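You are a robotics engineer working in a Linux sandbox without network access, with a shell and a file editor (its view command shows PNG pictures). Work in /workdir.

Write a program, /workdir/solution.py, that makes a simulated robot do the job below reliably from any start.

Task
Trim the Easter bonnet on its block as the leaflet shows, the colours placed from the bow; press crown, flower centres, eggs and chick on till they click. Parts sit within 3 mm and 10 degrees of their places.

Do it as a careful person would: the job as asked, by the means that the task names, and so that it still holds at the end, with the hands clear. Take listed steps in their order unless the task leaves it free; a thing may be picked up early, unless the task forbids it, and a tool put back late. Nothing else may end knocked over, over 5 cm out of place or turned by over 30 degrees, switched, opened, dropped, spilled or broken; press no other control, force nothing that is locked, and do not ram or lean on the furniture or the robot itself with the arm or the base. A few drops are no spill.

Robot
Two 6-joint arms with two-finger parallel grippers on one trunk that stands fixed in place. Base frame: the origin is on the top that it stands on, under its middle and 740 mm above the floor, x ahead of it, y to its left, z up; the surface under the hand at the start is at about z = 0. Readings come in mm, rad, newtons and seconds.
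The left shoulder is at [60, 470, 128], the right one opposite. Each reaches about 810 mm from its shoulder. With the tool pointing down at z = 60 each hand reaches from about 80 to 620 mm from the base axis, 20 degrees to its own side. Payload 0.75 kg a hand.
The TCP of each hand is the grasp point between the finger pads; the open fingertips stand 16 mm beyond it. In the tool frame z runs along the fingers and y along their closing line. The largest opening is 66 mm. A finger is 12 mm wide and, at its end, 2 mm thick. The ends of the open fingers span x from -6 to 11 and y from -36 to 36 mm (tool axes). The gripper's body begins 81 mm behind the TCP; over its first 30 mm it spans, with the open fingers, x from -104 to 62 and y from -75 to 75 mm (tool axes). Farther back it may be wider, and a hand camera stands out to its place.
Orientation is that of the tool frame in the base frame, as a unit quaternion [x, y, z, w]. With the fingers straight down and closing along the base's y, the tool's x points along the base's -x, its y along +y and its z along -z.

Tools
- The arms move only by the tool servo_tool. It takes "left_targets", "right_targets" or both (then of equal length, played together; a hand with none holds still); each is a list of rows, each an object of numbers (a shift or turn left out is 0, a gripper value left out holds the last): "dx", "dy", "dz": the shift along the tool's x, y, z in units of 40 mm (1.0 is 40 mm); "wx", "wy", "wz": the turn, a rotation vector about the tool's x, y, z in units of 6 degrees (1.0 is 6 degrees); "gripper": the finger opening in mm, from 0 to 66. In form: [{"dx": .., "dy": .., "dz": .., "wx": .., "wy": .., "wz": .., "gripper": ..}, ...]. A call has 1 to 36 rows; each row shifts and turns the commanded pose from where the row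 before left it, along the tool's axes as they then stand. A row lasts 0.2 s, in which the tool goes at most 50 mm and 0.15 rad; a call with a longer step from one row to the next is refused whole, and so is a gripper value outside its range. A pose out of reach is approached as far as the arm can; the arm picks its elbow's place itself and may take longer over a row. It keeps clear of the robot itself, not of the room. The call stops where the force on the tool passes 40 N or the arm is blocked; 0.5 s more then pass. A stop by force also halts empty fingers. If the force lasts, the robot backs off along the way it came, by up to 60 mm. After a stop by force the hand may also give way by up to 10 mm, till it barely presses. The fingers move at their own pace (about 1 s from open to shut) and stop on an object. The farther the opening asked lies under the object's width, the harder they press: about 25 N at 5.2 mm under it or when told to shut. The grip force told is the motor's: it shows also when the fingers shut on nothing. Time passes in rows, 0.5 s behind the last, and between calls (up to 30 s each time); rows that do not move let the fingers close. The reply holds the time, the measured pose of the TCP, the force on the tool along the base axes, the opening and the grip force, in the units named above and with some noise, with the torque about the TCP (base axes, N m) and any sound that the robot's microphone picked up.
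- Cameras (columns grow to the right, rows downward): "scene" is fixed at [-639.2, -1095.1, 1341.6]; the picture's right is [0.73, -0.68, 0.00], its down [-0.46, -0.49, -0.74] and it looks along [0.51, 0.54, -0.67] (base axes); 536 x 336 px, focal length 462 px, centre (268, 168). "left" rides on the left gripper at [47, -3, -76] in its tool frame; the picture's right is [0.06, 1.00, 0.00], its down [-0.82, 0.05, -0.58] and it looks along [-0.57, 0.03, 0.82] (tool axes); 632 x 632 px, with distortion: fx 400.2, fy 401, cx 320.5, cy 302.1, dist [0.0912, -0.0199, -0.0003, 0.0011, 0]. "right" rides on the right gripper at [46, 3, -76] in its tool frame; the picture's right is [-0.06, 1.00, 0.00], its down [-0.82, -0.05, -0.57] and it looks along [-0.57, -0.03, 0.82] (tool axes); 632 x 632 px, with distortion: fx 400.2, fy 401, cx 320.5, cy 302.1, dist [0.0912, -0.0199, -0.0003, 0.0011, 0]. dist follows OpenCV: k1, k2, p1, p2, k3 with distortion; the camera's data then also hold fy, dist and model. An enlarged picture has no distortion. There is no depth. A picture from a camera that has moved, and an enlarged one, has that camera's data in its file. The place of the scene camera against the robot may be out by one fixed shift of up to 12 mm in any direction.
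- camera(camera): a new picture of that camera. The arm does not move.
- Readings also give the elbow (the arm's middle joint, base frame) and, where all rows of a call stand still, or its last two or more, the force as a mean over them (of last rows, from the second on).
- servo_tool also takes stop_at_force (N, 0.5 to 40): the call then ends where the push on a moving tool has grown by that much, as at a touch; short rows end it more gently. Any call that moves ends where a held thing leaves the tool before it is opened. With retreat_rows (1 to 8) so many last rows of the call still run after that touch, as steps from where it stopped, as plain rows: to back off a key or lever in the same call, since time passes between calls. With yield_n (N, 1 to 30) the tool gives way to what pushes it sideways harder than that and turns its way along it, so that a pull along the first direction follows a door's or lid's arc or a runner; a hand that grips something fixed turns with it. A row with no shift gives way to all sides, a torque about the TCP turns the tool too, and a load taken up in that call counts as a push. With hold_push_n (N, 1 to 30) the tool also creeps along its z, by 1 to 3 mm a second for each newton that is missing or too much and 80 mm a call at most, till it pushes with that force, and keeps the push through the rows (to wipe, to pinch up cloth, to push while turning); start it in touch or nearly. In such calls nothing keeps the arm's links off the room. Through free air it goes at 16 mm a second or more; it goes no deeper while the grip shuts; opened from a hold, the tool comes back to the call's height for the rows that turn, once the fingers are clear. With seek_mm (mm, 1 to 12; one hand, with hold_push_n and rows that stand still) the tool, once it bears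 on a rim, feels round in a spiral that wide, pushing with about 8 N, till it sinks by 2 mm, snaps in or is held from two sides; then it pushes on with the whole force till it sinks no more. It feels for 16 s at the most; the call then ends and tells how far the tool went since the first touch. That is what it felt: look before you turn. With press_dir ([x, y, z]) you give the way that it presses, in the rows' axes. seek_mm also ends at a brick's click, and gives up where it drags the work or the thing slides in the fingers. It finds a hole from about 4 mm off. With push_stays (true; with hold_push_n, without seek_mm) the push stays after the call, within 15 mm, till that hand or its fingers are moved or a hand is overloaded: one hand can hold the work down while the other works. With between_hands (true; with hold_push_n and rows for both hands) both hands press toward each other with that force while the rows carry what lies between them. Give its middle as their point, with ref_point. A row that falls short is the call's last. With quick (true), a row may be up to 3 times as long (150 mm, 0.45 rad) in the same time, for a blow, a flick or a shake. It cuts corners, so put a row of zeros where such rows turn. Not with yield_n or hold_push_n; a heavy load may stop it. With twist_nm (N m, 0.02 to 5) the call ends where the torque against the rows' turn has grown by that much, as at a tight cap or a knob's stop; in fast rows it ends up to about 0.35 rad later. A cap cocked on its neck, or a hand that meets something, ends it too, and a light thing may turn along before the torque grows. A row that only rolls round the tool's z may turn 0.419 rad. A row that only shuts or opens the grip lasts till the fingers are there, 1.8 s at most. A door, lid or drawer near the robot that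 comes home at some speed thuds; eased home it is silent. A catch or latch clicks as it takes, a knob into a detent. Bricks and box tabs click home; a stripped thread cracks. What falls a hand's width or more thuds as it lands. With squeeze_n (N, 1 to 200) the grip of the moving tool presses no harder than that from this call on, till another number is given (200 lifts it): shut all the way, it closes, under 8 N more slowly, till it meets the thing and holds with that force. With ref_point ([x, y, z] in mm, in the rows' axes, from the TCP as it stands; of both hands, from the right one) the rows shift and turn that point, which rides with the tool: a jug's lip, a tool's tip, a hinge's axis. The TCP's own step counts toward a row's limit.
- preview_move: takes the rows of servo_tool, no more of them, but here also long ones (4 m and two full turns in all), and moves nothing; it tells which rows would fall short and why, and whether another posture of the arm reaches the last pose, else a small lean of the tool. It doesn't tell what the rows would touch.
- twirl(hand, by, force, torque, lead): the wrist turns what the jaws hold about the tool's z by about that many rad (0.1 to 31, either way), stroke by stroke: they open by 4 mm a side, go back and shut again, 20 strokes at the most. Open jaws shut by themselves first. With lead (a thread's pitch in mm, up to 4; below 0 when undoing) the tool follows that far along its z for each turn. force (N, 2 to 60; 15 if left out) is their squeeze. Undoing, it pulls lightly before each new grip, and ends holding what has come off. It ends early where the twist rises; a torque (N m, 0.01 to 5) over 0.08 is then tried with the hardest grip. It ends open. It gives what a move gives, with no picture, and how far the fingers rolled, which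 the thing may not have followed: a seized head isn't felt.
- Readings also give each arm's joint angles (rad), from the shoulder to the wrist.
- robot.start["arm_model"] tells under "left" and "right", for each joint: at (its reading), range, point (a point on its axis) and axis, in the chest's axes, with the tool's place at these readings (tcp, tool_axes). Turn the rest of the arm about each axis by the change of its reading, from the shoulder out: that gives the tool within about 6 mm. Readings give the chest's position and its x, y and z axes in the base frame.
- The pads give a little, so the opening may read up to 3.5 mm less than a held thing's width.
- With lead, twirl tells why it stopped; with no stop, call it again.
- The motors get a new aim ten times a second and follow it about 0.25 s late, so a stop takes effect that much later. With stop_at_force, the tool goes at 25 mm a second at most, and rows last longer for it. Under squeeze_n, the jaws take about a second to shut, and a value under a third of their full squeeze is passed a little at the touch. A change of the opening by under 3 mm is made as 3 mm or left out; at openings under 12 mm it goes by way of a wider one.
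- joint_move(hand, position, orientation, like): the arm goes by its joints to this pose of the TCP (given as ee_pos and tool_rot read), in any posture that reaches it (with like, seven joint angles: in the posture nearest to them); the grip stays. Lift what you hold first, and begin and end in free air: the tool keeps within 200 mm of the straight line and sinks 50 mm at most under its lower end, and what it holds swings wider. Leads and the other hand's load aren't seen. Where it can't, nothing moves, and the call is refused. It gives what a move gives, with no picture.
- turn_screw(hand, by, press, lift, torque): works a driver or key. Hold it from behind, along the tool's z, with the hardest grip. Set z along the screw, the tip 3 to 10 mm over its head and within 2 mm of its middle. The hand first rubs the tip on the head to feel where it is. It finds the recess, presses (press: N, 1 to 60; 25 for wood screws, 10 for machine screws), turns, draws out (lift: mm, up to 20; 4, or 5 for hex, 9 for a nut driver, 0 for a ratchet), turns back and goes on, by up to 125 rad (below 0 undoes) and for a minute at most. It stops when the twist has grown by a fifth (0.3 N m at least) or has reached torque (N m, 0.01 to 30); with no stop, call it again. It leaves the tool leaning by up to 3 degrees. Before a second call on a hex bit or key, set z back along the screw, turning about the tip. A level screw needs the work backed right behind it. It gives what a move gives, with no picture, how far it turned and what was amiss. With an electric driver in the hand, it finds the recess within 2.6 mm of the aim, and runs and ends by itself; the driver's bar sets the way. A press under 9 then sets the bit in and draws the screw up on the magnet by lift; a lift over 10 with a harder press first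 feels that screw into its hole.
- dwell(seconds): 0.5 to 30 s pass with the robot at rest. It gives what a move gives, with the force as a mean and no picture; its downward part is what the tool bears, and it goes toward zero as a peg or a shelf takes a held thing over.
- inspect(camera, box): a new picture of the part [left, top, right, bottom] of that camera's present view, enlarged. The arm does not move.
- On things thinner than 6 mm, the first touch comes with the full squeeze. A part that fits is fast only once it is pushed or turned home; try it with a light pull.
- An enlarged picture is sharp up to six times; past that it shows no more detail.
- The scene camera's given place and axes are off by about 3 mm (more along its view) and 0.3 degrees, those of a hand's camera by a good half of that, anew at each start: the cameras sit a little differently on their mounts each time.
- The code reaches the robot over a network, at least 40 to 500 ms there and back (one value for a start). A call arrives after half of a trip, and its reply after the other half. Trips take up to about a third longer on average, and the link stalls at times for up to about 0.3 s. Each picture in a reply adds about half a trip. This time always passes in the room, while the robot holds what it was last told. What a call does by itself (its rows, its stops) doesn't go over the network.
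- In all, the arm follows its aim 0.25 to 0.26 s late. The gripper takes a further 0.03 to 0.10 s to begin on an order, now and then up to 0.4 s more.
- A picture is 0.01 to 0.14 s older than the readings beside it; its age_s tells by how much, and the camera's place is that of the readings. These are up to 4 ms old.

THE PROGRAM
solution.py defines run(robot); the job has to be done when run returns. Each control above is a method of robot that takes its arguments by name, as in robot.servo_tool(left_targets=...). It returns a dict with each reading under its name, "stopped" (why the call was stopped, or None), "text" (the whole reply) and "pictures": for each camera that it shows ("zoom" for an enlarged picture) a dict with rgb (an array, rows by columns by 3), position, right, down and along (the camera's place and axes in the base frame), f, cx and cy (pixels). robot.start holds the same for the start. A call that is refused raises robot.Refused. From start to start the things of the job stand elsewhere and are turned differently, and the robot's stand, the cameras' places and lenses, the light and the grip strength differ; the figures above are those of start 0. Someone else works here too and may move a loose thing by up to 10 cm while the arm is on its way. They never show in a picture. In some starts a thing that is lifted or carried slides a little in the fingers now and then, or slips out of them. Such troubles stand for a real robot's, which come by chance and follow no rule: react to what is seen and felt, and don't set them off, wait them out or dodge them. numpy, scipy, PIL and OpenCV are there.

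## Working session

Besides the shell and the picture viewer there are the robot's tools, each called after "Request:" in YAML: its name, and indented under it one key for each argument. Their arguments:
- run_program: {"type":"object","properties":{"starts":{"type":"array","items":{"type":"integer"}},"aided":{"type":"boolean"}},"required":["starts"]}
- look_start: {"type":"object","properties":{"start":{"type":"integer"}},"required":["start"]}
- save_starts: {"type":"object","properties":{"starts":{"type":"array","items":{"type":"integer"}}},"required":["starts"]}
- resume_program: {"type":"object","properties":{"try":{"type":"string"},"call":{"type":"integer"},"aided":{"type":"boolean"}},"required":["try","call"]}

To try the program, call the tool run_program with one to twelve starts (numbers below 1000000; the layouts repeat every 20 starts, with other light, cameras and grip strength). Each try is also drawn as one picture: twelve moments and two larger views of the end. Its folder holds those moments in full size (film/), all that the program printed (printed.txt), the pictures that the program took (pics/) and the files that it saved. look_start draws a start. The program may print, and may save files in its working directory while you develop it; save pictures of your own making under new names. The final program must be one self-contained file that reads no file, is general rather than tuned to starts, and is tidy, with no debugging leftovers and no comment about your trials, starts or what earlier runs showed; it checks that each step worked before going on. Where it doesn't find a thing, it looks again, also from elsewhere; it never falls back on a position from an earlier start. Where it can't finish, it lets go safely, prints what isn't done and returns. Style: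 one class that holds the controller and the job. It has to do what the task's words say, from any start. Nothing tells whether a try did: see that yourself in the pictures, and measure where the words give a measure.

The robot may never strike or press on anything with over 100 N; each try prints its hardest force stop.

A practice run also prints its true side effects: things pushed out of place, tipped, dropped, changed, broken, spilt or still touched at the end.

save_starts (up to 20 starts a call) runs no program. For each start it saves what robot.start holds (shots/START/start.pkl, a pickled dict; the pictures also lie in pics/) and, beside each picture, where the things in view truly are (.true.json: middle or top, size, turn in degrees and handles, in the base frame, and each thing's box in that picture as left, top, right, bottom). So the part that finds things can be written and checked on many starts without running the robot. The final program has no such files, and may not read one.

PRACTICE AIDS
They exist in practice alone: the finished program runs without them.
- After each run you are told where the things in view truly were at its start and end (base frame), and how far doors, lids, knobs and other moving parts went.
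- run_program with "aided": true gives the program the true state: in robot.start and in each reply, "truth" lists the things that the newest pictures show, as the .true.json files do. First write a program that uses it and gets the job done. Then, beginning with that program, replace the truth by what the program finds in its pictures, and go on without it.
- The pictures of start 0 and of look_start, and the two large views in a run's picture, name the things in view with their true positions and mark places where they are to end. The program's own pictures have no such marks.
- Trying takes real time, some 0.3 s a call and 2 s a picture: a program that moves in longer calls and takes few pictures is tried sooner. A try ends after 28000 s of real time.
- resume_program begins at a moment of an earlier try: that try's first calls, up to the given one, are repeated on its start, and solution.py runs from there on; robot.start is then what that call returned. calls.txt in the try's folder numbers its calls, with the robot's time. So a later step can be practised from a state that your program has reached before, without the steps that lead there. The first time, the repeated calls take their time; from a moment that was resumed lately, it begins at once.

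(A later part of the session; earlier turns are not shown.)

```bash
cd /workdir; cat src/20_shapes.py src/30_vision.py
```

```text
# ---------------------------------------------------------------- shapes of the parts
# Each part's frame has its origin in the middle of its underside and z along its bore.


def circle(radius, z, count=48, at=(0, 0)):
    angle = np.arange(count) * 2 * np.pi / count
    return np.c_[at[0] + radius * np.cos(angle), at[1] + radius * np.sin(angle), np.full(count, float(z))]


def lathe(profile, count=36, at=(0, 0)):
    return np.vstack([circle(radius, z, count, at) for radius, z in profile])


def ball(centre, radii):
    return lathe([(np.sin(a), np.cos(a)) for a in np.linspace(0.1, np.pi - 0.1, 12)], 24) * radii + centre


def crease(radius, z, facing=(0, 1)):
    """A circular edge, seen from the side that its face (outward, upward) is turned to."""
    return circle(radius, z), circle(*facing)


def shape(solids, creases, radius, height, period=0., marks=()):
    """Convex solids by colour (None is the part's own), sharp circles, and the turn that leaves the part alike."""
    return SimpleNamespace(solids=solids, creases=creases, radius=radius, height=height, period=period, marks=marks)


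def squashed(form, across, share):
    """The shape pressed to that share of its width along the direction across."""
    press = np.eye(3) - (1 - share) * np.outer(across, across)
    return shape({tint: [solid @ press for solid in solids] for tint, solids in form.solids.items()},
                 [(ring @ press, faces) for ring, faces in form.creases], form.radius, form.height, form.period, form.marks)


def cup(dish, root, slope, length, curl, widths, radius, height):
    """A disc with six petals; the first one points along x."""
    along, inward = np.array([np.cos(slope), 0, np.sin(slope)]), np.array([-np.sin(slope), 0, np.cos(slope)])
    stations = [0.1, 0.3, 0.45, 0.6, 0.72, 0.82, 0.9, 0.96, 1.]
    petal = np.array([[root, side * width, 0] + along * station * length + inward * (layer + curl * (side * width) ** 2)
                      for station, width in zip(stations, widths) for side in (-1, 0, 1) for layer in (0, 0.3)])
    solids = [petal @ spin(2, k * np.pi / 3).T for k in range(6)] + [lathe(dish)]
    return shape({None: solids}, [crease(2.65, FLOOR)], radius, height, np.pi / 3)


def tube(outer, inner, height):
    stave = np.array([[r * np.cos(a), r * np.sin(a), z] for r in (outer, inner) for a in (-0.11, 0, 0.11)
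                      for z in (0, height)])
    staves = [stave @ spin(2, k * np.pi / 15).T for k in range(30)]
    return shape({None: staves}, [crease(inner, height), crease(outer, height)], outer, height)


def pin(angle, foot, top, orbit):
    at = (orbit * np.cos(angle), orbit * np.sin(angle))
    return lathe([(2, foot), (2, top - 2.2), (0.9, top)], 12, at)


def bow_loop(side):
    return np.array([[83.2 + end * half, side * y, z] for end in (-1, 1) for half, y in ((5.4, 10.6), (1.8, 0)) for z in (2, 6.8)])


BLOCK_TOP, SHEET, DECK, FLOOR, CROWN_TOP, ORBIT = 40.2, 2.4, 3., 1.8, 33.1, 66.
STEM_TOP, PEG_TOP, CROWN_PIN_TOP = 25., 19.7, 51.5
HEAD, EYES = np.array([1.9, 0, 31.1]), np.array([[10., -4.7, 34.2], [10., 4.7, 34.2]])
BEAK = np.array([[12., -1.2, 30.4], [12., 0, 30.4], [12., 1.2, 30.4], [13.2, -0.6, 30.2], [13.2, 0.6, 30.2], [14.2, 0, 30]])
SHAPES = {
    "block": shape({None: [lathe([(78, 0), (78, 35.9), (74.4, 39.5)], 120), lathe([(21.1, 40), (21.1, 55), (10, 67)])]},
                   [crease(76.2, 37.7)], 78., 67.),
    "brim": shape({None: [lathe([(95, 0), (95, SHEET)], 150)], "red": [bow_loop(-1), bow_loop(1)],
                   "darker": [pin((20 + 60 * k) * DEG, 6, STEM_TOP if k % 2 else PEG_TOP, ORBIT) for k in range(6)]},
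                  [crease(21, 17.4), crease(23.5, 17.4)], 95., 26., 2 * np.pi),
    "crown": shape({None: [lathe([(27.5, 0), (27.5, 25.4), (25.4, CROWN_TOP)], 60)], "darker": [pin(0, 35, CROWN_PIN_TOP, 0)]},
                   [crease(25.4, CROWN_TOP)], 27.5, 52.),
    "band": tube(31.1, 28.2, 13.1),
    "leaf": cup([(19.5, 0), (22.3, 4.5)], 18.9, 0.739, 15.1, -0.004, [11.4, 11, 10.3, 8.9, 7.4, 5.7, 3.9, 2.1, 0.6], 30., 12.),
    "large": cup([(13.5, 0), (17, 6)], 11.5, 0.842, 21.1, 0.004, [8.5, 9, 8.9, 10.3, 9.6, 8.3, 6.6, 4.5, 1.7], 25.5, 17.),
    "small": cup([(8.7, 0), (11, 6)], 8.2, 1.085, 17.9, 0.01, [5.3, 6.4, 5.8, 6.7, 6.2, 5.4, 4.3, 2.9, 1.1], 16.5, 17.),
    "centre": shape({None: [lathe([(6, 0), (7.3, 3.6), (7.8, 9.1), (8.1, 14.9), (7.9, 20.4), (6.6, 24)])]},
                    [crease(6.6, 24), crease(6, 0, (0, -1))], 8., 24.),
    "egg": shape({None: [lathe([(6.5, 0), (10, 3.4), (12.1, 8.1), (12.7, 13.6), (12.1, 18.7), (10.4, 23.8), (8.2, 28.2),
                                (5.5, 31.6), (0.2, 33.9)])]},
                 [crease(12.5, 13.5, (1, 0)), crease(12.5, 16, (1, 0)), crease(6.5, 0, (0, -1))], 12.7, 34.,
                 marks=[crease(12.5, 14.8, (1, 0))]),
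    "nest": shape({None: [lathe([(12, 0), (17.9, 2.5), (21.8, 5.6), (22.4, 8), (19.2, 12.5)])]},
                  [crease(2.7, 2.1), crease(16.8, 12.5)], 22.5, 13.),
    "chick": shape({None: [lathe([(8, 0), (11.3, 3.5), (13.2, 9), (13.9, 15), (11.7, 21), (7, 26)]), ball(HEAD, 9.4),
                           ball([0, 11.9, 14.5], [6.5, 2.2, 4.2]), ball([0, -11.9, 14.5], [6.5, 2.2, 4.2])]},
                   [crease(8, 0, (0, -1))], 13.5, 40., 2 * np.pi)}
RIM = shape({None: SHAPES["brim"].solids[None]}, [], 95., SHEET)
BLOCK_FACE = shape({None: [circle(77, 0)]}, [], 77., 0)
CROWN_HEAD = shape({None: [lathe([(27.5, 13.1), (27.5, 25.4), (25.4, CROWN_TOP)], 60)]}, [], 27.5, CROWN_TOP)
FINGERTIP = np.array([3.7, 0., 17.])    # between the very ends of the fingers, in the tool frame


def finger_section(back):
    """Corners of a finger's cross-section that far back from its end, with y counted from the end's inner face."""
    return np.array([[x, y, FINGERTIP[2] - back] for x in (-1.1 - 0.384 * back, 8.5 + 0.203 * back)
                     for y in (0.109 * back, 1.8 + 0.435 * back)])


def fingers(opening, backs=(0, 20, 40, 60)):
    finger = np.vstack([finger_section(back) for back in backs]) + [0, opening / 2, 0]
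    return shape({None: [finger, finger * [1, -1, 1]]}, [], 0, 0)

# ---------------------------------------------------------------- pictures

TABLE_RGB = np.array([106., 122., 133.])
SHADES = 16     # steps to a grey level in a kept picture
# Stretches of log(red / green) and log(blue / green), counted from the table's, that each colour covers.
HUES = {"table": (-0.03, 0.02, 0.03, -0.03), "white": (0.14, -0.12, 0.2, -0.2), "blue": (-0.085, 0.09, -0.36, 0.23),
        "purple": (0.28, 0.36, 0.48, 0.72), "lilac": (0.25, 0.1, 0.36, 0.29), "pink": (0.42, 0., 0.68, 0.07),
        "red": (0.95, 0.15, 1.25, 0.35), "orange": (0.66, -0.58, 0.8, -0.92), "brown": (0.37, -0.24, 0.5, -0.42),
        "wood": (0.36, -0.42, 0.5, -0.62), "straw": (0.23, -0.43, 0.29, -0.7), "gold": (0.3, -0.92, 0.32, -1.3),
        "green": (-0.1, -0.34, -0.5, -0.59), "lime": (-0.28, -0.56, -0.47, -0.7)}
LABEL = {name: k for k, name in enumerate([*HUES, "dark"])}
AKIN = {"green": ["lime"], "lime": ["green"], "wood": ["brown"], "brown": ["wood"]}
# What rims, stripes and shaded sides look like.
FRINGE = {"straw": ["white"], "gold": ["straw"], "wood": ["straw"], "orange": ["brown", "red", "white"], "blue": ["white"],
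          "lime": ["white"], "lilac": ["pink"], "purple": ["lilac"]}


def hue_table():
    grid = np.stack(np.meshgrid(*[np.arange(-160, 160) / 100] * 2, indexing="ij"), -1)
    away = []
    for ends in HUES.values():
        start, span = np.array(ends[:2]), np.subtract(ends[2:], ends[:2])
        away.append(norm(grid - start - np.clip((grid - start) @ span / (span @ span), 0, 1)[..., None] * span))
    return np.argmin(away, 0).astype(np.uint8)


HUE_TABLE = hue_table()


def table_colour(pictures):
    """The table's colour in one camera's pictures: the most common bluish tint between the picture's top and the fingers."""
    pixels = np.vstack([cv2.blur(p["rgb"], (5, 5))[:200:4, ::4].reshape(-1, 3) for p in pictures]).astype(float)
    pixels = pixels[(pixels.mean(1) > 0.6 * np.median(pixels.mean(1))) & (pixels.max(1) < 248)]
    blue = np.log((pixels[:, 2] + 8) / (pixels[:, 0] + 8))
    return np.median(pixels[np.abs(blue - np.percentile(blue, 80)) < 0.08], 0)


def given_frame(picture):
    left, _, right = np.linalg.svd(np.array([picture["right"], picture["down"], picture["along"]], float).T)
    return pose(picture["position"], left @ right)


def make_view(picture, table):
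    rgb = cv2.GaussianBlur(picture["rgb"].astype(np.float32), (0, 0), 0.7) * np.float32(TABLE_RGB / table)
    log = np.log(cv2.GaussianBlur(rgb, (0, 0), 0.7) + 8) - np.float32(np.log(TABLE_RGB + 8))
    red, blue = log[..., 0] - log[..., 1], log[..., 2] - log[..., 1]
    label = HUE_TABLE[np.clip(red * 100 + 160.5, 0, 319).astype(int), np.clip(blue * 100 + 160.5, 0, 319).astype(int)]
    label[(label <= LABEL["white"]) & (log.mean(2) < -0.8)] = LABEL["dark"]
    return SimpleNamespace(rgb=np.uint16(rgb * SHADES), label=label, frame=given_frame(picture), size=np.array(label.shape[::-1]),
                           focal=np.array([picture["f"], picture.get("fy", picture["f"])]),
                           centre=np.array([picture["cx"], picture["cy"]]) - 0.5,
                           dist=np.array(picture.get("dist", np.zeros(5)), float))


def altered(view, **changes):
    return SimpleNamespace(**{**vars(view), "label": view.label.copy(), **changes})


def project(view, points):
    local = (points - view.frame[:3, 3]) @ view.frame[:3, :3]
    x, y = np.moveaxis(local[..., :2] / np.maximum(local[..., 2:], 1.), -1, 0)
    k1, k2, p1, p2 = view.dist[:4]
    r2 = np.minimum(x * x + y * y, 2.)
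    gain = 1 + k1 * r2 + k2 * r2 * r2
    return np.stack([x * gain + 2 * p1 * x * y + p2 * (r2 + 2 * x * x),
                     y * gain + 2 * p2 * x * y + p1 * (r2 + 2 * y * y)], -1) * view.focal + view.centre


def at_height(view, pixel, z):
    """Where the ray through a pixel meets the level z; None if it doesn't."""
    matrix = np.array([[view.focal[0], 0, view.centre[0]], [0, view.focal[1], view.centre[1]], [0, 0, 1]])
    ray = view.frame[:3, :3] @ np.r_[cv2.undistortPoints(np.array([[pixel]], float), matrix, view.dist)[0, 0], 1]
    return view.frame[:3, 3] + ray * (z - view.frame[2, 3]) / ray[2] if ray[2] < -0.2 * norm(ray) else None


def colours_at(view, pixels):
    """The picture's colours at these rows of pixels."""
    return cv2.remap(view.rgb, *np.moveaxis(np.float32(pixels), -1, 0), cv2.INTER_LINEAR, None, cv2.BORDER_REPLICATE) / SHADES


def labels_at(view, pixels):
    """Colour labels at the pixels; what lies off the picture counts as dark, like the fingers."""
    index = np.rint(pixels).astype(int)
    inside = ((index >= 0) & (index < view.size)).all(-1)
    index = np.where(inside[..., None], index, 0)
    return np.where(inside, view.label[index[..., 1], index[..., 0]], LABEL["dark"])


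def is_colour(labels, colour, fringe=False):
    names = [colour, *AKIN.get(colour, []), *(FRINGE.get(colour, []) if fringe else [])]
    return np.isin(np.arange(len(LABEL)), [LABEL[name] for name in names])[labels]


def outline(view, solids, frame):
    """Points of the part, with their picture normals, along the outline that convex solids have together."""
    points, normals, pixels, polygons = [], [], [], []
    for solid in solids:
        flat = project(view, carry(frame, solid))
        hull = cv2.convexHull(flat.astype(np.float32), returnPoints=False)[:, 0]
        after = np.roll(hull, -1)
        side = flat[after] - flat[hull]
        length = norm(side) + 1e-9
        inside = (np.abs(flat - view.size / 2) < view.size).all(1)
        ends = np.r_[0, np.cumsum(length * (inside[hull] & inside[after]) + 1e-9)]
        count = int(np.clip(ends[-1] / 3, 8, 240))
        walked = (np.arange(count) + 0.5) * ends[-1] / count
        k = np.searchsorted(ends, walked) - 1
        share = ((walked - ends[k]) / length[k])[:, None]
        points.append(solid[hull[k]] * (1 - share) + solid[after[k]] * share)
        pixels.append(flat[hull[k]] + side[k] * share)
        normals.append(side[k, ::-1] * [1, -1] / length[k, None])
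        polygons.append(np.rint(np.clip(flat[hull], -4000, 4000) * 16).astype(np.int32))
    points, normals, pixels = np.vstack(points), np.vstack(normals), np.vstack(pixels)
    covered = np.zeros(view.label.shape, np.uint8)
    for polygon in polygons:
        cv2.fillConvexPoly(covered, polygon, 1, shift=4)
    beyond = np.clip(np.rint(pixels + 2 * normals), 0, view.size - 1).astype(int)
    free = covered[beyond[:, 1], beyond[:, 0]] == 0
    return points[free], normals[free]


def facing(view, ring, frame):
    points, faces = ring
    sight = carry(inv(frame), view.frame[None, :3, 3]) - points
    return np.sum(sight * faces, 1) > 0.3 * norm(sight)


def find_edges(view, points, normals, reach, colour):
    """Look along each normal for an edge: one that leaves the colour (or a "darker" thing), else the sharpest.

    Returns the pixels found, where one was found, and where the picture was clear enough to tell."""
    start = project(view, points)
    step = max(0.5, reach / 12)
    offsets = np.arange(-np.ceil(reach / step) - 6, np.ceil(reach / step) + 7) * step
    line = start[:, None] + normals[:, None] * offsets[:, None]
    profile = colours_at(view, line)
    slope = norm(profile[:, 2:] - profile[:, :-2]) / (2 * step)
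    before, peak, after = slope[:, 4:-6], slope[:, 5:-5], slope[:, 6:-4]
    score = np.minimum(peak, 12 + peak / 4) * ((peak >= before) & (peak > after) & (peak > 2.5))
    score = score / (1 + (offsets[6:-6] / reach) ** 2)
    labels = labels_at(view, line)
    dark = labels == LABEL["dark"]
    hidden = dark[:, 11:-1] & dark[:, 12:] | dark[:, :-12] & dark[:, 1:-11]
    hidden &= colour != "dark"
    if colour in ("dark", "darker"):
        score = score * ((profile[:, 7:-5] - profile[:, 5:-7]).sum(-1) > 0)
    elif colour:
        own = is_colour(labels, colour, True).astype(float)
        inner = (own[:, :-12] + own[:, 2:-10] + own[:, 4:-8]) / 3
        outer = (own[:, 8:-4] + own[:, 10:-2] + own[:, 12:]) / 3
        score = score * np.minimum(1, 1.5 * inner) * (1 - 0.85 * outer)
    rows, best = np.arange(len(start)), score.argmax(1)
    before, peak, after = before[rows, best], peak[rows, best], after[rows, best]
    offset = offsets[6:-6][best] + step * np.clip((before - after) / np.minimum(2 * (before - 2 * peak + after), -1e-6), -1, 1)
    found = (score[rows, best] > 0.6) & ~hidden[rows, best]
    return start + normals * offset[:, None], found, found | ~hidden[:, hidden.shape[1] // 2]


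def match_edges(view, form, colour, frame, reach):
    """Rows of [point of the part, picture normal, pixel found, is of the outline], and the outline's clear length."""
    rows, clear = [np.zeros((0, 8))], 0
    for tint, solids in form.solids.items():
        points, normals = outline(view, solids, frame)
        if len(points) and (tint is None or reach <= 8):
            pixels, found, seen = find_edges(view, carry(frame, points), normals, reach, tint or colour)
            rows.append(np.c_[points, normals, pixels, np.full(len(points), tint is None)][found])
            clear += seen.sum() * (tint is None)
    scale = view.focal[0] / norm(frame[:3, 3] - view.frame[:3, 3])
    for ring in form.creases if reach <= 4 else ():
        flat = project(view, carry(frame, ring[0]))
        along = np.roll(flat, -1, 0) - np.roll(flat, 1, 0)
        keep = facing(view, ring, frame)
        keep &= np.arange(len(keep)) % max(1, int(5 / np.mean(norm(along)) + 0.5)) == 0
        if keep.any() and scale > 1.5:
            normals = along[keep, ::-1] * [1, -1] / (norm(along[keep])[:, None] + 1e-9)
            pixels, found, _ = find_edges(view, carry(frame, ring[0][keep]), normals, min(reach, 0.8 * scale), None)
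            rows.append(np.c_[ring[0][keep], normals, pixels, np.zeros(keep.sum())][found])
    return np.vstack(rows), clear


def misfit(view, rows, frame):
    """How far the matched edges lie off the part's, and how that changes with a nudge of the part."""
    points = carry(frame, rows[:, :3])
    across = np.sum(project(view, points + np.vstack([np.zeros(3), np.eye(3) / 100])[:, None]) * rows[:, 3:5], -1)
    pull = (across[1:] - across[0]).T * 100
    return np.sum(rows[:, 5:7] * rows[:, 3:5], 1) - across[0], np.c_[pull, np.cross(points - frame[:3, 3], pull)]


def fit(views, form, colour, frame, slack, reaches=(8, 4, 2.5, 2)):
    """Lay the part's edges on those of the pictures, letting its pose give by about slack (three shifts, three turns).

    Returns its pose, the information on that, the share of the clear outline that fits, and how many points do."""
    prior, firmness = frame, np.diag(1 / np.square(slack))
    for reach in reaches:
        matches = [match_edges(view, form, colour, frame, reach) for view in views]
        for width in (reach / 2, reach / 4, reach / 5):
            information, pull, good = np.zeros((6, 6)), firmness @ gap(prior, frame), 0
            for view, (rows, _) in zip(views, matches):
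                error, slope = misfit(view, rows, frame)
                weight = min(1, 50 / (len(rows) + 1)) / (width ** 2 + error ** 2) * width ** 2 / (width ** 2 + error ** 2)
                information += slope.T @ (slope * weight[:, None])
                pull += slope.T @ (error * weight)
                good += np.sum((np.abs(error) < 1.) * rows[:, 7])
            frame = nudged(frame, np.linalg.solve(information + firmness, pull))
    return SimpleNamespace(frame=frame, information=information, points=good,
                           share=good / (sum(clear for _, clear in matches) + 3))


def search(view, form, colour, stances, around):
    """Slide the part's silhouette over the picture, by up to around mm from each of these poses (all at one spot).

    Returns the best agreement (from -1 to 1) for each of them, and the pose that has it."""
    middle = carry(stances[0], np.array([[0, 0, form.height / 2]]))[0]
    sight = middle - view.frame[:3, 3]
    grain = max(form.radius, form.height / 2) / 20
    axes = np.linalg.qr(np.c_[sight, view.frame[:3, :2]])[0]
    axes = (axes * np.sign(axes[:, 0] @ sight))[:, [1, 2, 0]]
    half, margin = 30, int(around / grain) + 1
    lens = SimpleNamespace(frame=pose(view.frame[:3, 3], axes), focal=norm(sight) / grain, centre=half, dist=np.zeros(5))
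    steps = np.arange(-half - margin, half + margin + 1) * grain
    labels = labels_at(view, project(view, middle + steps[:, None] * axes[:, 0] + steps[:, None, None] * axes[:, 1]))
    clear = np.float32(labels != LABEL["dark"])
    own = np.float32(is_colour(labels, colour))
    exact = np.float32(labels == LABEL[colour])
    scores, frames = [], []
    for stance in stances:
        body = np.zeros((2 * half + 1,) * 2, np.uint8)
        for solid in form.solids[None]:
            hull = cv2.convexHull(np.float32(project(lens, carry(stance, solid))))
            cv2.fillConvexPoly(body, np.int32(hull * 16), 1, shift=4)
        body = cv2.erode(body, np.ones((2, 2)), anchor=(0, 0)) & cv2.erode(body, np.ones((2, 2)), anchor=(1, 1))
        rim = np.float32(cv2.dilate(body, np.ones((7, 7))) - body)
        body = np.float32(body)
        overlap = lambda image, mask: cv2.matchTemplate(image, mask / mask.sum(), cv2.TM_CCORR)
        score = overlap(own * 0.8 + exact * 0.2 + (1 - clear) * 0.55, body) - 0.5 * overlap(own + (1 - clear) * 0.3, rim)
        for ring in form.marks:
            mark = np.zeros_like(body)
            dots = np.rint(project(lens, carry(stance, ring[0][facing(view, ring, stance)]))).astype(int)
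            mark[dots[:, 1], dots[:, 0]] = 1
            if len(dots):
                score += 0.3 * overlap(clear - own, mark)
        row, column = np.unravel_index(score.argmax(), score.shape)
        ray = sight + ((column - margin) * axes[:, 0] + (row - margin) * axes[:, 1]) * grain
        scores.append(score.max())
        frames.append(shifted(stance, ray * sight[2] / ray[2] - sight))
    return np.array(scores), np.array(frames)


def meeting(views, points):
    """Where the cameras' rays through their points (views by cases by 3) meet, and by how much they miss each other."""
    rays = unit(points - np.array([view.frame[None, :3, 3] for view in views]))
    across = np.eye(3) * 1.003 - rays[..., None] * rays[..., None, :]
    place = np.linalg.solve(across.sum(0), (across @ points[..., None]).sum(0))
    return place[..., 0], norm((across @ (points[..., None] - place))[..., 0]).max(0)
```

```bash
cd /workdir; cat src/35_detect.py
```

```text
# ---------------------------------------------------------------- finding things

COUNT = {("block", "wood"): 1, ("brim", "straw"): 1, ("crown", "straw"): 1, ("band", "lilac"): 1, ("nest", "brown"): 1,
         ("leaf", "green"): 3, ("large", "pink"): 1, ("large", "lilac"): 1, ("large", "purple"): 1,
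         ("small", "purple"): 1, ("small", "white"): 1, ("small", "pink"): 1, ("centre", "gold"): 3,
         ("chick", "gold"): 1, ("egg", "blue"): 1, ("egg", "orange"): 1, ("egg", "lime"): 1}
ROLLING = ("egg", "centre", "chick")
WORK_AREA = (np.array([150., 100.]), 800.)
LOST, ROUGH, SURE = range(3)    # how well a thing's pose is known


def part(sort, frame, known):
    """A thing of the job; step is the leaflet's step that it has been put in place for."""
    return SimpleNamespace(sort=sort, kind=sort[0], frame=frame, known=known, step=None)


def middle(kind, frame):
    return frame[..., :3, 3] + frame[..., :3, 2] * SHAPES[kind].height / 2


def standing(place, yaw):
    return pose(place, spin(2, yaw))


def levels(kind, frame):
    """Heights of the points all over the part."""
    return carry(frame, np.vstack(SHAPES[kind].solids[None]))[..., 2]


def rested(kind, place, yaw, tip, twist=0.):
    """The part twisted, tipped toward the heading yaw, and set down with its middle over the place."""
    rot = spin(2, yaw) @ spin(1, tip) @ spin(2, twist)
    frame = pose(place - rot[..., 2] * SHAPES[kind].height / 2, rot)
    return shifted(frame, UP * (place[2] - levels(kind, frame).min(-1))[..., None])


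def stances(kind, place, tumbled):
    """The ways in which the part may rest at that place: as it is laid out, or after a fall."""
    period = SHAPES[kind].period if kind != "brim" else 0
    twists = np.arange(6) * period / 6 if period else np.zeros(1)
    frames = [*standing(place, twists), *(rested(kind, place, np.arange(16) * np.pi / 8, np.pi / 2) if kind in ROLLING else [])]
    if tumbled and kind != "block":
        frames += [] if kind in ("brim", "band") else [*rested(kind, place, twists, np.pi)]
        for tip in {"brim": (12, 24), "band": (12, 25, 45, 65, 90)}.get(kind, (25, 50, 75, 100, 130, 155)):
            frames += [*rested(kind, place, np.arange(12)[:, None] * np.pi / 6, tip * DEG, twists[::3]).reshape(-1, 4, 4)]
    return frames


def silhouette(view, form, frame):
    mask = np.zeros(view.label.shape, np.uint8)
    for solid in form.solids[None]:
        hull = cv2.convexHull(np.float32(np.clip(project(view, carry(frame, solid)), -4000, 4000)))
        cv2.fillConvexPoly(mask, np.int32(hull * 16), 1, shift=4)
    return mask


def hide(view, form, frame, margin=2):
    """Mark what this shape covers in the picture as not to be seen."""
    if (frame[:3, 3] - view.frame[:3, 3]) @ view.frame[:3, 2] > form.radius / 2:
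        view.label[cv2.dilate(silhouette(view, form, frame), np.ones((2 * margin + 1,) * 2)) > 0] = LABEL["dark"]


def toward_bow(view, frame):
    """The brim's pose, turned to where the picture shows its red bow; None if it doesn't."""
    arcs = np.stack([circle(radius, 5, 360) for radius in range(80, 90, 2)])
    red = np.mean(labels_at(view, project(view, carry(frame, arcs))) == LABEL["red"], 0)
    windows = np.array([np.roll(red, -k) for k in range(-9, 10)])
    best = windows.sum(0).argmax()
    if windows[:, best].sum() > 4:
        return frame @ pose(rot=spin(2, (best + np.average(range(-9, 10), weights=windows[:, best])) * DEG))


def toward_beak(view, frame):
    """The chick upright, turned about its head to where the picture shows its beak and eyes; and how clearly it does."""
    turned = pose(carry(frame, HEAD[None])[0], spin(2, np.arange(360) * DEG)) @ pose(-HEAD)
    head, beak, eyes = (np.log(colours_at(view, project(view, carry(turned, points))) + 8)
                        for points in (HEAD[None] + UP * 8, BEAK, EYES))
    red = beak - np.median(head, 0)
    front = np.sum(turned[:, :3, 0] * unit(view.frame[:3, 3] - carry(frame, HEAD[None])), 1)
    score = np.mean(red[..., 0] - red[..., 1], 1) + 0.2 * np.mean(np.median(head[..., 0]) - eyes[..., 0], 1)
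    score = np.mean([np.roll(score, k) for k in range(-3, 4)], 0) * np.clip(1 + 3 * front, 0, 1)
    return turned[score.argmax()], score.max()


def belied(view, frame):
    """Whether the end of a flower centre that faces the camera has a bore where none belongs, or none where one does."""
    along = unit(view.frame[:3, 3] - frame[:3, 3]) @ frame[:3, 2]
    z = SHAPES["centre"].height * (along > 0)
    rings = carry(frame, np.array([circle(1.2, z, 12), circle(4.3, z, 12)]))
    inner, outer = np.median(colours_at(view, project(view, rings))[..., 0], 1)
    return abs(along) > 0.4 and (inner < 0.75 * outer) == (along > 0)


def trimmed(brim, things):
    """The shape of the brim with the flowers and eggs among these things on it, and with the pins that still show."""
    solids = {None: RIM.solids[None], "red": SHAPES["brim"].solids["red"], "darker": []}
    frames = [inv(brim.frame) @ thing.frame for thing in things]
    for thing, frame in zip(things, frames):
        if thing.kind in (*CUPS, "egg"):
            solids.setdefault(thing.sort[1], []).extend(carry(frame, solid) for solid in SHAPES[thing.kind].solids[None])
    capped = [frame[:2, 3] for thing, frame in zip(things, frames) if thing.kind in (*ROLLING, "small")]
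    pins = SHAPES["brim"].solids["darker"] + [pin(0, 41, DECK + CROWN_PIN_TOP, 0)] * any(thing.kind == "crown" for thing in things)
    solids["darker"] = [solid for solid in pins if all(norm(solid[0, :2] - place) > 10 for place in capped)]
    return shape({tint: group for tint, group in solids.items() if group}, [], 95., 54.)


def brim_turn(views, form, frame):
    """How far the brim of that shape is turned from that pose, by where the pictures show the colours of all that is on it."""
    turns, score = np.arange(-45, 46) * DEG / 3, 0
    marks = {tint: np.vstack(solids) for tint, solids in form.solids.items() if tint not in (None, "darker", "red")}
    marks = {tint: points[::len(points) // 150] for tint, points in marks.items()}
    marks["red"] = np.array([[83.2 + x, y, 6] for x in (-2, 0, 2) for y in range(-9, 10, 2)])
    for place in (solid[:12, :2].mean(0) for solid in form.solids.get("darker", [])):
        colour = "green" if round((heading(place) / DEG - 20) / 60) % 2 else "brown"
        if norm(place) > 1:
            marks[colour] = np.vstack([*marks.get(colour, []), lathe([(1.2, z) for z in range(4, 18, 3)], 4, place)])
    for view in views:
        for colour, points in marks.items():
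            labels = labels_at(view, project(view, carry(frame @ pose(rot=spin(2, turns)), points)))
            right, hidden = is_colour(labels, colour), labels == LABEL["dark"]
            score = score + np.sum(right + hidden * right.sum() / (np.sum(~hidden) + 1), 1)
    return turns[np.argmax(np.convolve(np.pad(score, 2, "edge"), [1, 2, 3, 2, 1], "valid") - 300 * np.abs(turns))]


def judge(views, sort, found, form=None):
    """Add how much of the fitted part shows, has its colour, and has bare table around it; and one figure for all that."""
    form, labels, within, around = form or SHAPES[sort[0]], [], [], []
    for view in views:
        points, normals = outline(view, form.solids[None], found.frame)
        pixels = project(view, carry(found.frame, points))
        labels.append(view.label[silhouette(view, form, found.frame) > 0])
        within.append(labels_at(view, pixels - 3 * normals))
        around.append(labels_at(view, pixels + 4 * normals))
    labels, within, around = map(np.concatenate, (labels, within, around))
    found.sort, found.view = sort, views[0]
    found.shown = np.sum(within != LABEL["dark"]) / (len(within) + 1)
    found.filled = is_colour(labels, sort[1], True).sum() / (np.sum(labels != LABEL["dark"]) + 1)
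    found.bare = np.sum(around == LABEL["table"]) / (np.sum(around != LABEL["dark"]) + 1)
    found.quality = found.share * found.filled
    return found


def slack_of(kind, frame, tumbled=False):
    """How far the pose of a resting part is free to differ from the one assumed."""
    if tumbled and kind != "block":
        return np.r_[20, 20, 12, [0.15 if tilt(frame) > 0.1 or kind != "brim" else 0.03] * 2, 0.3]
    return np.r_[20, 20, 6 if kind in ROLLING else 1, [0.15 if tilt(frame) > 0.1 else 0.01] * 2, 0.3]


def examine(views, sort, place, around, doubt=0., tumbled=False):
    """The best fit of this sort of part within about around mm of the place. Doubt (0 to 1) is that in the camera's pose."""
    (kind, colour), form = sort, SHAPES[sort[0]]
    scores, frames = map(np.array, zip(*(search(view, form, colour, stances(kind, place, tumbled), around) for view in views)))
    places, misses = meeting(views, middle(kind, frames))
    scores, frames = scores.mean(0) - 0.02 * misses, shifted(frames[0], places - middle(kind, frames[0]))
    best = None
    for k in np.argsort(-scores)[:5 * len(views) if tumbled else 3 if kind in ROLLING else 1]:
        if scores[k] < max(0.4 if tumbled else 0.45, scores.max() - 0.12):
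            break
        slack = slack_of(kind, frames[k], tumbled) + doubt * np.array([0, 0, 30, 0.08, 0.08, 0])
        size = form.radius * views[0].focal[0] / norm(frames[k, :3, 3] - views[0].frame[:3, 3])
        coarse = [size * 0.3 * doubt + 8, size * 0.15 * doubt + 8] if doubt > 0.5 else [max(4, size / 6)] * tumbled
        found = fit(views, form, colour, frames[k], slack, [*coarse, max(4, size / 8), 4, 2.5, 2])
        if kind == "brim" and (frame := toward_bow(views[0], found.frame)) is not None:
            found = fit(views, form, colour, frame, slack, (5, 3, 2, 2))
        judge(views, sort, found)
        found.quality += 0.5 * (scores[k] - scores.max())
        found.quality -= 0.15 * sum(belied(view, found.frame) for view in views if kind == "centre" and len(views) > 1)
        if best is None or found.quality > best.quality:
            best = found
    return best


def spot(view, sorts, doubt=0., tumbled=False, bonnet=None):
    """All parts of these sorts that the picture shows on the table, or on the bonnet if its place is given."""
    results, bare = [], cv2.integral(np.uint8(view.label == LABEL["table"]))
    for colour in dict.fromkeys(sort[1] for sort in sorts):
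        mask = np.uint8(view.label == LABEL[colour] if colour == "lime" else is_colour(view.label, colour))
        for _ in range(3):
            mask = cv2.morphologyEx(cv2.morphologyEx(mask, cv2.MORPH_CLOSE, np.ones((3, 3))), cv2.MORPH_OPEN, np.ones((3, 3)))
            count, blobs, stats, centres = cv2.connectedComponentsWithStats(mask)
            for k in range(1, count):
                left, top = np.maximum(stats[k, :2] - stats[k, 2:4].max(), 0)
                right, bottom = np.minimum(stats[k, :2] + stats[k, 2:4] + stats[k, 2:4].max(), view.size)
                on_table = bare[bottom, right] - bare[top, right] - bare[bottom, left] + bare[top, left] > stats[k, 4] / 2
                fits = []
                for sort, level in ((sort, level) for sort in sorts for level in (0, BLOCK_TOP + 6)):
                    form = SHAPES[sort[0]]
                    place = at_height(view, centres[k], level + min(form.radius, form.height / 2))
                    if sort[1] != colour or stats[k, 4] <= 30 or place is None or norm(place[:2] - WORK_AREA[0]) > WORK_AREA[1]:
                        continue
                    if not (bonnet is not None and norm((place - bonnet)[:2]) < 100 if level else on_table):
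                        continue
                    distance = norm(place - view.frame[:3, 3])
                    fill = stats[k, 4] * (distance / view.focal[0]) ** 2 / (np.pi * form.radius ** 2)
                    if distance < 650 and view.frame[2, 3] > 0.45 * distance and 0.2 < fill < 5:
                        fits.append(examine([view], sort, np.r_[place[:2], level], form.radius * 1.2, doubt, tumbled))
                best = max(filter(None, fits), key=lambda found: found.quality, default=None)
                if best and best.quality > 0.35 and best.shown > 0.3:
                    results.append(best)
                    mask[cv2.dilate(silhouette(view, SHAPES[best.sort[0]], best.frame), np.ones((5, 5))) > 0] = 0
                else:
                    mask[blobs == k] = 0
    return results


def coloured(view, sort, frame, block=None):
    """The share of the part's silhouette that has its colour; None if less than half of it shows past the block."""
    points = np.vstack(SHAPES[sort[0]].solids[None])[::7]
    points = carry(frame, points if sort[0] == "band" else points * 0.75 + np.array([0, 0, points[:, 2].mean()]) * 0.25)
    labels, sights = labels_at(view, project(view, points)), points - view.frame[:3, 3]
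    clear = (labels != LABEL["dark"]) & (sights @ view.frame[:3, 2] > 20)
    if block is not None:
        clear &= norm((points + sights * (BLOCK_TOP - points[:, 2:]) / sights[:, 2:] - block.frame[:3, 3])[:, :2]) > 80
    return np.mean(is_colour(labels[clear], sort[1], True)) if clear.mean() > 0.5 else None


def apart(one, other):
    return norm(middle(one.sort[0], one.frame) - middle(other.sort[0], other.frame))


def clash(one, other):
    """Whether these two can't both be where they seem to be."""
    sizes = sorted(SHAPES[found.sort[0]].radius for found in (one, other))
    nested = (one.sort[0] in ROLLING) != (other.sort[0] in ROLLING) and one.sort[1] != other.sort[1]
    return apart(one, other) < 0.7 * sum(sizes) and not nested


def gather(sightings, views):
    """Merge what several pictures show into things, and keep the best attested ones."""
    groups, candidates, things = [], [], []
    for found in sorted(sightings, key=lambda found: -found.quality * found.points ** 0.3):
        alike = [group for group in groups if group[0].sort == found.sort and clash(group[0], found)]
        alike[0].append(found) if alike else groups.append([found])
    block = max((group for group in groups if group[0].sort[0] == "block"), key=len, default=[None])[0]
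    for group in groups:
        (kind, colour), shown = group[0].sort, [found.view for found in group[:5]]
        trials = [fit(shown, SHAPES[kind], colour, found.frame, slack_of(kind, found.frame), (5, 3, 2))
                  for found in group[:3 if kind in ROLLING else 1]]
        best = max(trials, key=lambda trial: trial.share)
        shares = [coloured(view, (kind, colour), best.frame, None if kind == "block" else block) for view in views]
        shares = [share for share in shares if share is not None]
        if shares and np.median(shares) > 0.5:
            score = np.mean(shares) * np.sqrt(len(group)) * np.mean([found.quality for found in group[:3]]) * best.share
            candidates.append((score, part((kind, colour), best.frame, ROUGH if kind in ROLLING else SURE)))
    for score, thing in sorted(candidates, key=lambda pair: -pair[0]):
        wanted = sum(other.sort == thing.sort for other in things) < COUNT[thing.sort]
        if wanted and score > 0.2 and not any(clash(thing, other) for other in things):
            things.append(thing)
    for sort, count in COUNT.items():
        things += [part(sort, pose([300, 0, 0]), LOST) for _ in range(count - sum(thing.sort == sort for thing in things))]
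    return things


# ---------------------------------------------------------------- calibration
# An arm's errors: six joint offsets, the sag of three joints, and nudges of its stand and of its hand.

ERROR_SPREAD = np.r_[0.02, 0.02, 0.02, 0.05, 0.04, 0.06, 0.002, 0.002, 0.01, [6.] * 3, [0.008] * 3, 0.3, 0.3, 0.5, [0.004] * 3]


def gravity(hand, q):
    """Roughly the torque of the arm's weight on each joint, in N m."""
    tool, axes, points = links(hand, q)
    masses = [(7.8, 3, points[..., 1, :] * 0.35 + points[..., 2, :] * 0.65),
              (7.4, 3, points[..., 2, :] * 0.45 + points[..., 3, :] * 0.55),
              (8.8, 5, points[..., 3, :] + 80 * tool[..., :3, 2])]
    torque = np.zeros(q.shape)
    for (weight, _, centre), last in zip(masses, (2, 3, 5)):
        moment = np.cross(centre[..., None, :] - points, [0, 0, -weight / 1000])
        torque[..., :last] += np.sum(moment * axes, -1)[..., :last]
    return torque


def joint_error(hand, q, errors):
    return errors[:6] + gravity(hand, q) * [0, errors[6], errors[7], errors[8], errors[8], 0]


def stand(hand, errors):
    return nudged(pose(SHOULDER[hand]), errors[9:15]) @ pose(-SHOULDER[hand])


def flange(errors):
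    return nudged(pose(FINGERTIP), errors[15:]) @ pose(-FINGERTIP)


def true_tool(hand, q, errors):
    return stand(hand, errors) @ links(hand, q + joint_error(hand, q, errors))[0] @ flange(errors)


def true_joints(hand, tool, errors):
    """The joint readings at which the TCP truly has that pose."""
    q = joints(hand, inv(stand(hand, errors)) @ tool @ inv(flange(errors)))
    return q - joint_error(hand, q, errors)


def mount_by_fingers(views, mount, opening):
    """The camera's pose on the tool, put right by where the fingers are in all of these pictures."""
    view = altered(views[0], frame=mount, rgb=np.uint16([np.median(rows, 0) for rows in zip(*(view.rgb for view in views))]))
    return inv(fit([view], fingers(opening), "dark", pose(), [3, 3, 3, 0.001, 0.001, 0.001], (24, 12, 6, 3, 2)).frame) @ mount


def calibrate(sightings, mounts, errors):
    """Both arms' errors, from fits of things that stand on the table and that several pictures show."""
    marks, index = [], []
    for found in sightings:
        near = [k for k, mark in enumerate(marks) if mark.sort == found.sort
                and (COUNT[mark.sort] == 1 or norm(mark.frame[:2, 3] - found.frame[:2, 3]) < 35)]
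        index.append(near[0] if near else len(marks))
        marks += [] if near else [found]
    index = np.array(index)
    local = np.array([inv(found.view.frame) @ found.frame for found in sightings])
    q = np.array([found.view.q for found in sightings])
    left = np.array([found.view.hand == "left" for found in sightings])
    period = np.array([np.pi / 3 * (SHAPES[found.sort[0]].period == np.pi / 3) for found in sightings])
    roots = []
    for found, turns in zip(sightings, period):
        floor = np.diag(np.square([0.25, 0.25, 0.25, 0.002, 0.002, 0.005 if turns else 10.]))
        axes = np.kron(np.eye(2), found.view.frame[:3, :3])
        firm = axes.T @ found.information @ inv(np.eye(6) + floor @ found.information) @ axes
        values, vectors = np.linalg.eigh((firm + firm.T) / 2)
        roots.append(np.sqrt(np.maximum(values, 0))[:, None] * vectors.T)
    roots, size = np.array(roots), len(ERROR_SPREAD)

    def residuals(x):
        cameras = np.zeros_like(local)
        for hand, mine, own in zip(HANDS, (left, ~left), x[:2 * size].reshape(2, -1) * ERROR_SPREAD):
            cameras[mine] = true_tool(hand, q[mine], own) @ mounts[hand]
        frames, mark = cameras @ local, x[2 * size:].reshape(-1, 3)[index]
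        off = np.c_[frames[:, :2, 3] - mark[:, :2], frames[:, 2, 3], -frames[:, 1, 2], frames[:, 0, 2],
                    wrap(heading(frames[:, :3, 0]) - mark[:, 2] / 50, np.pi / 3) * (period > 0)]
        return (roots @ (off.reshape(-1, 2, 3) @ cameras[:, :3, :3]).reshape(-1, 6, 1))[..., 0]

    x = np.r_[np.concatenate([errors[hand] / ERROR_SPREAD for hand in HANDS]),
              np.ravel([[*mark.frame[:2, 3], 50 * heading(mark.frame[:3, 0])] for mark in marks])]
    prior = np.r_[np.ones(2 * size), np.zeros(3 * len(marks))]
    for width in (100, 30, 10, 5, 3, 3, 3, 3):
        now = residuals(x)
        weight = 1 / np.sqrt(1 + np.sum(now ** 2, 1, keepdims=True) / width ** 2)
        slope = np.array([((residuals(x + step) - now) * weight).ravel() for step in np.eye(len(x)) * 1e-4]) * 1e4
        x = x - np.linalg.solve(slope @ slope.T + np.diag(prior + 1e-4), slope @ (now * weight).ravel() + prior * x)
    return dict(zip(HANDS, x[:2 * size].reshape(2, -1) * ERROR_SPREAD)), norm(residuals(x))
```

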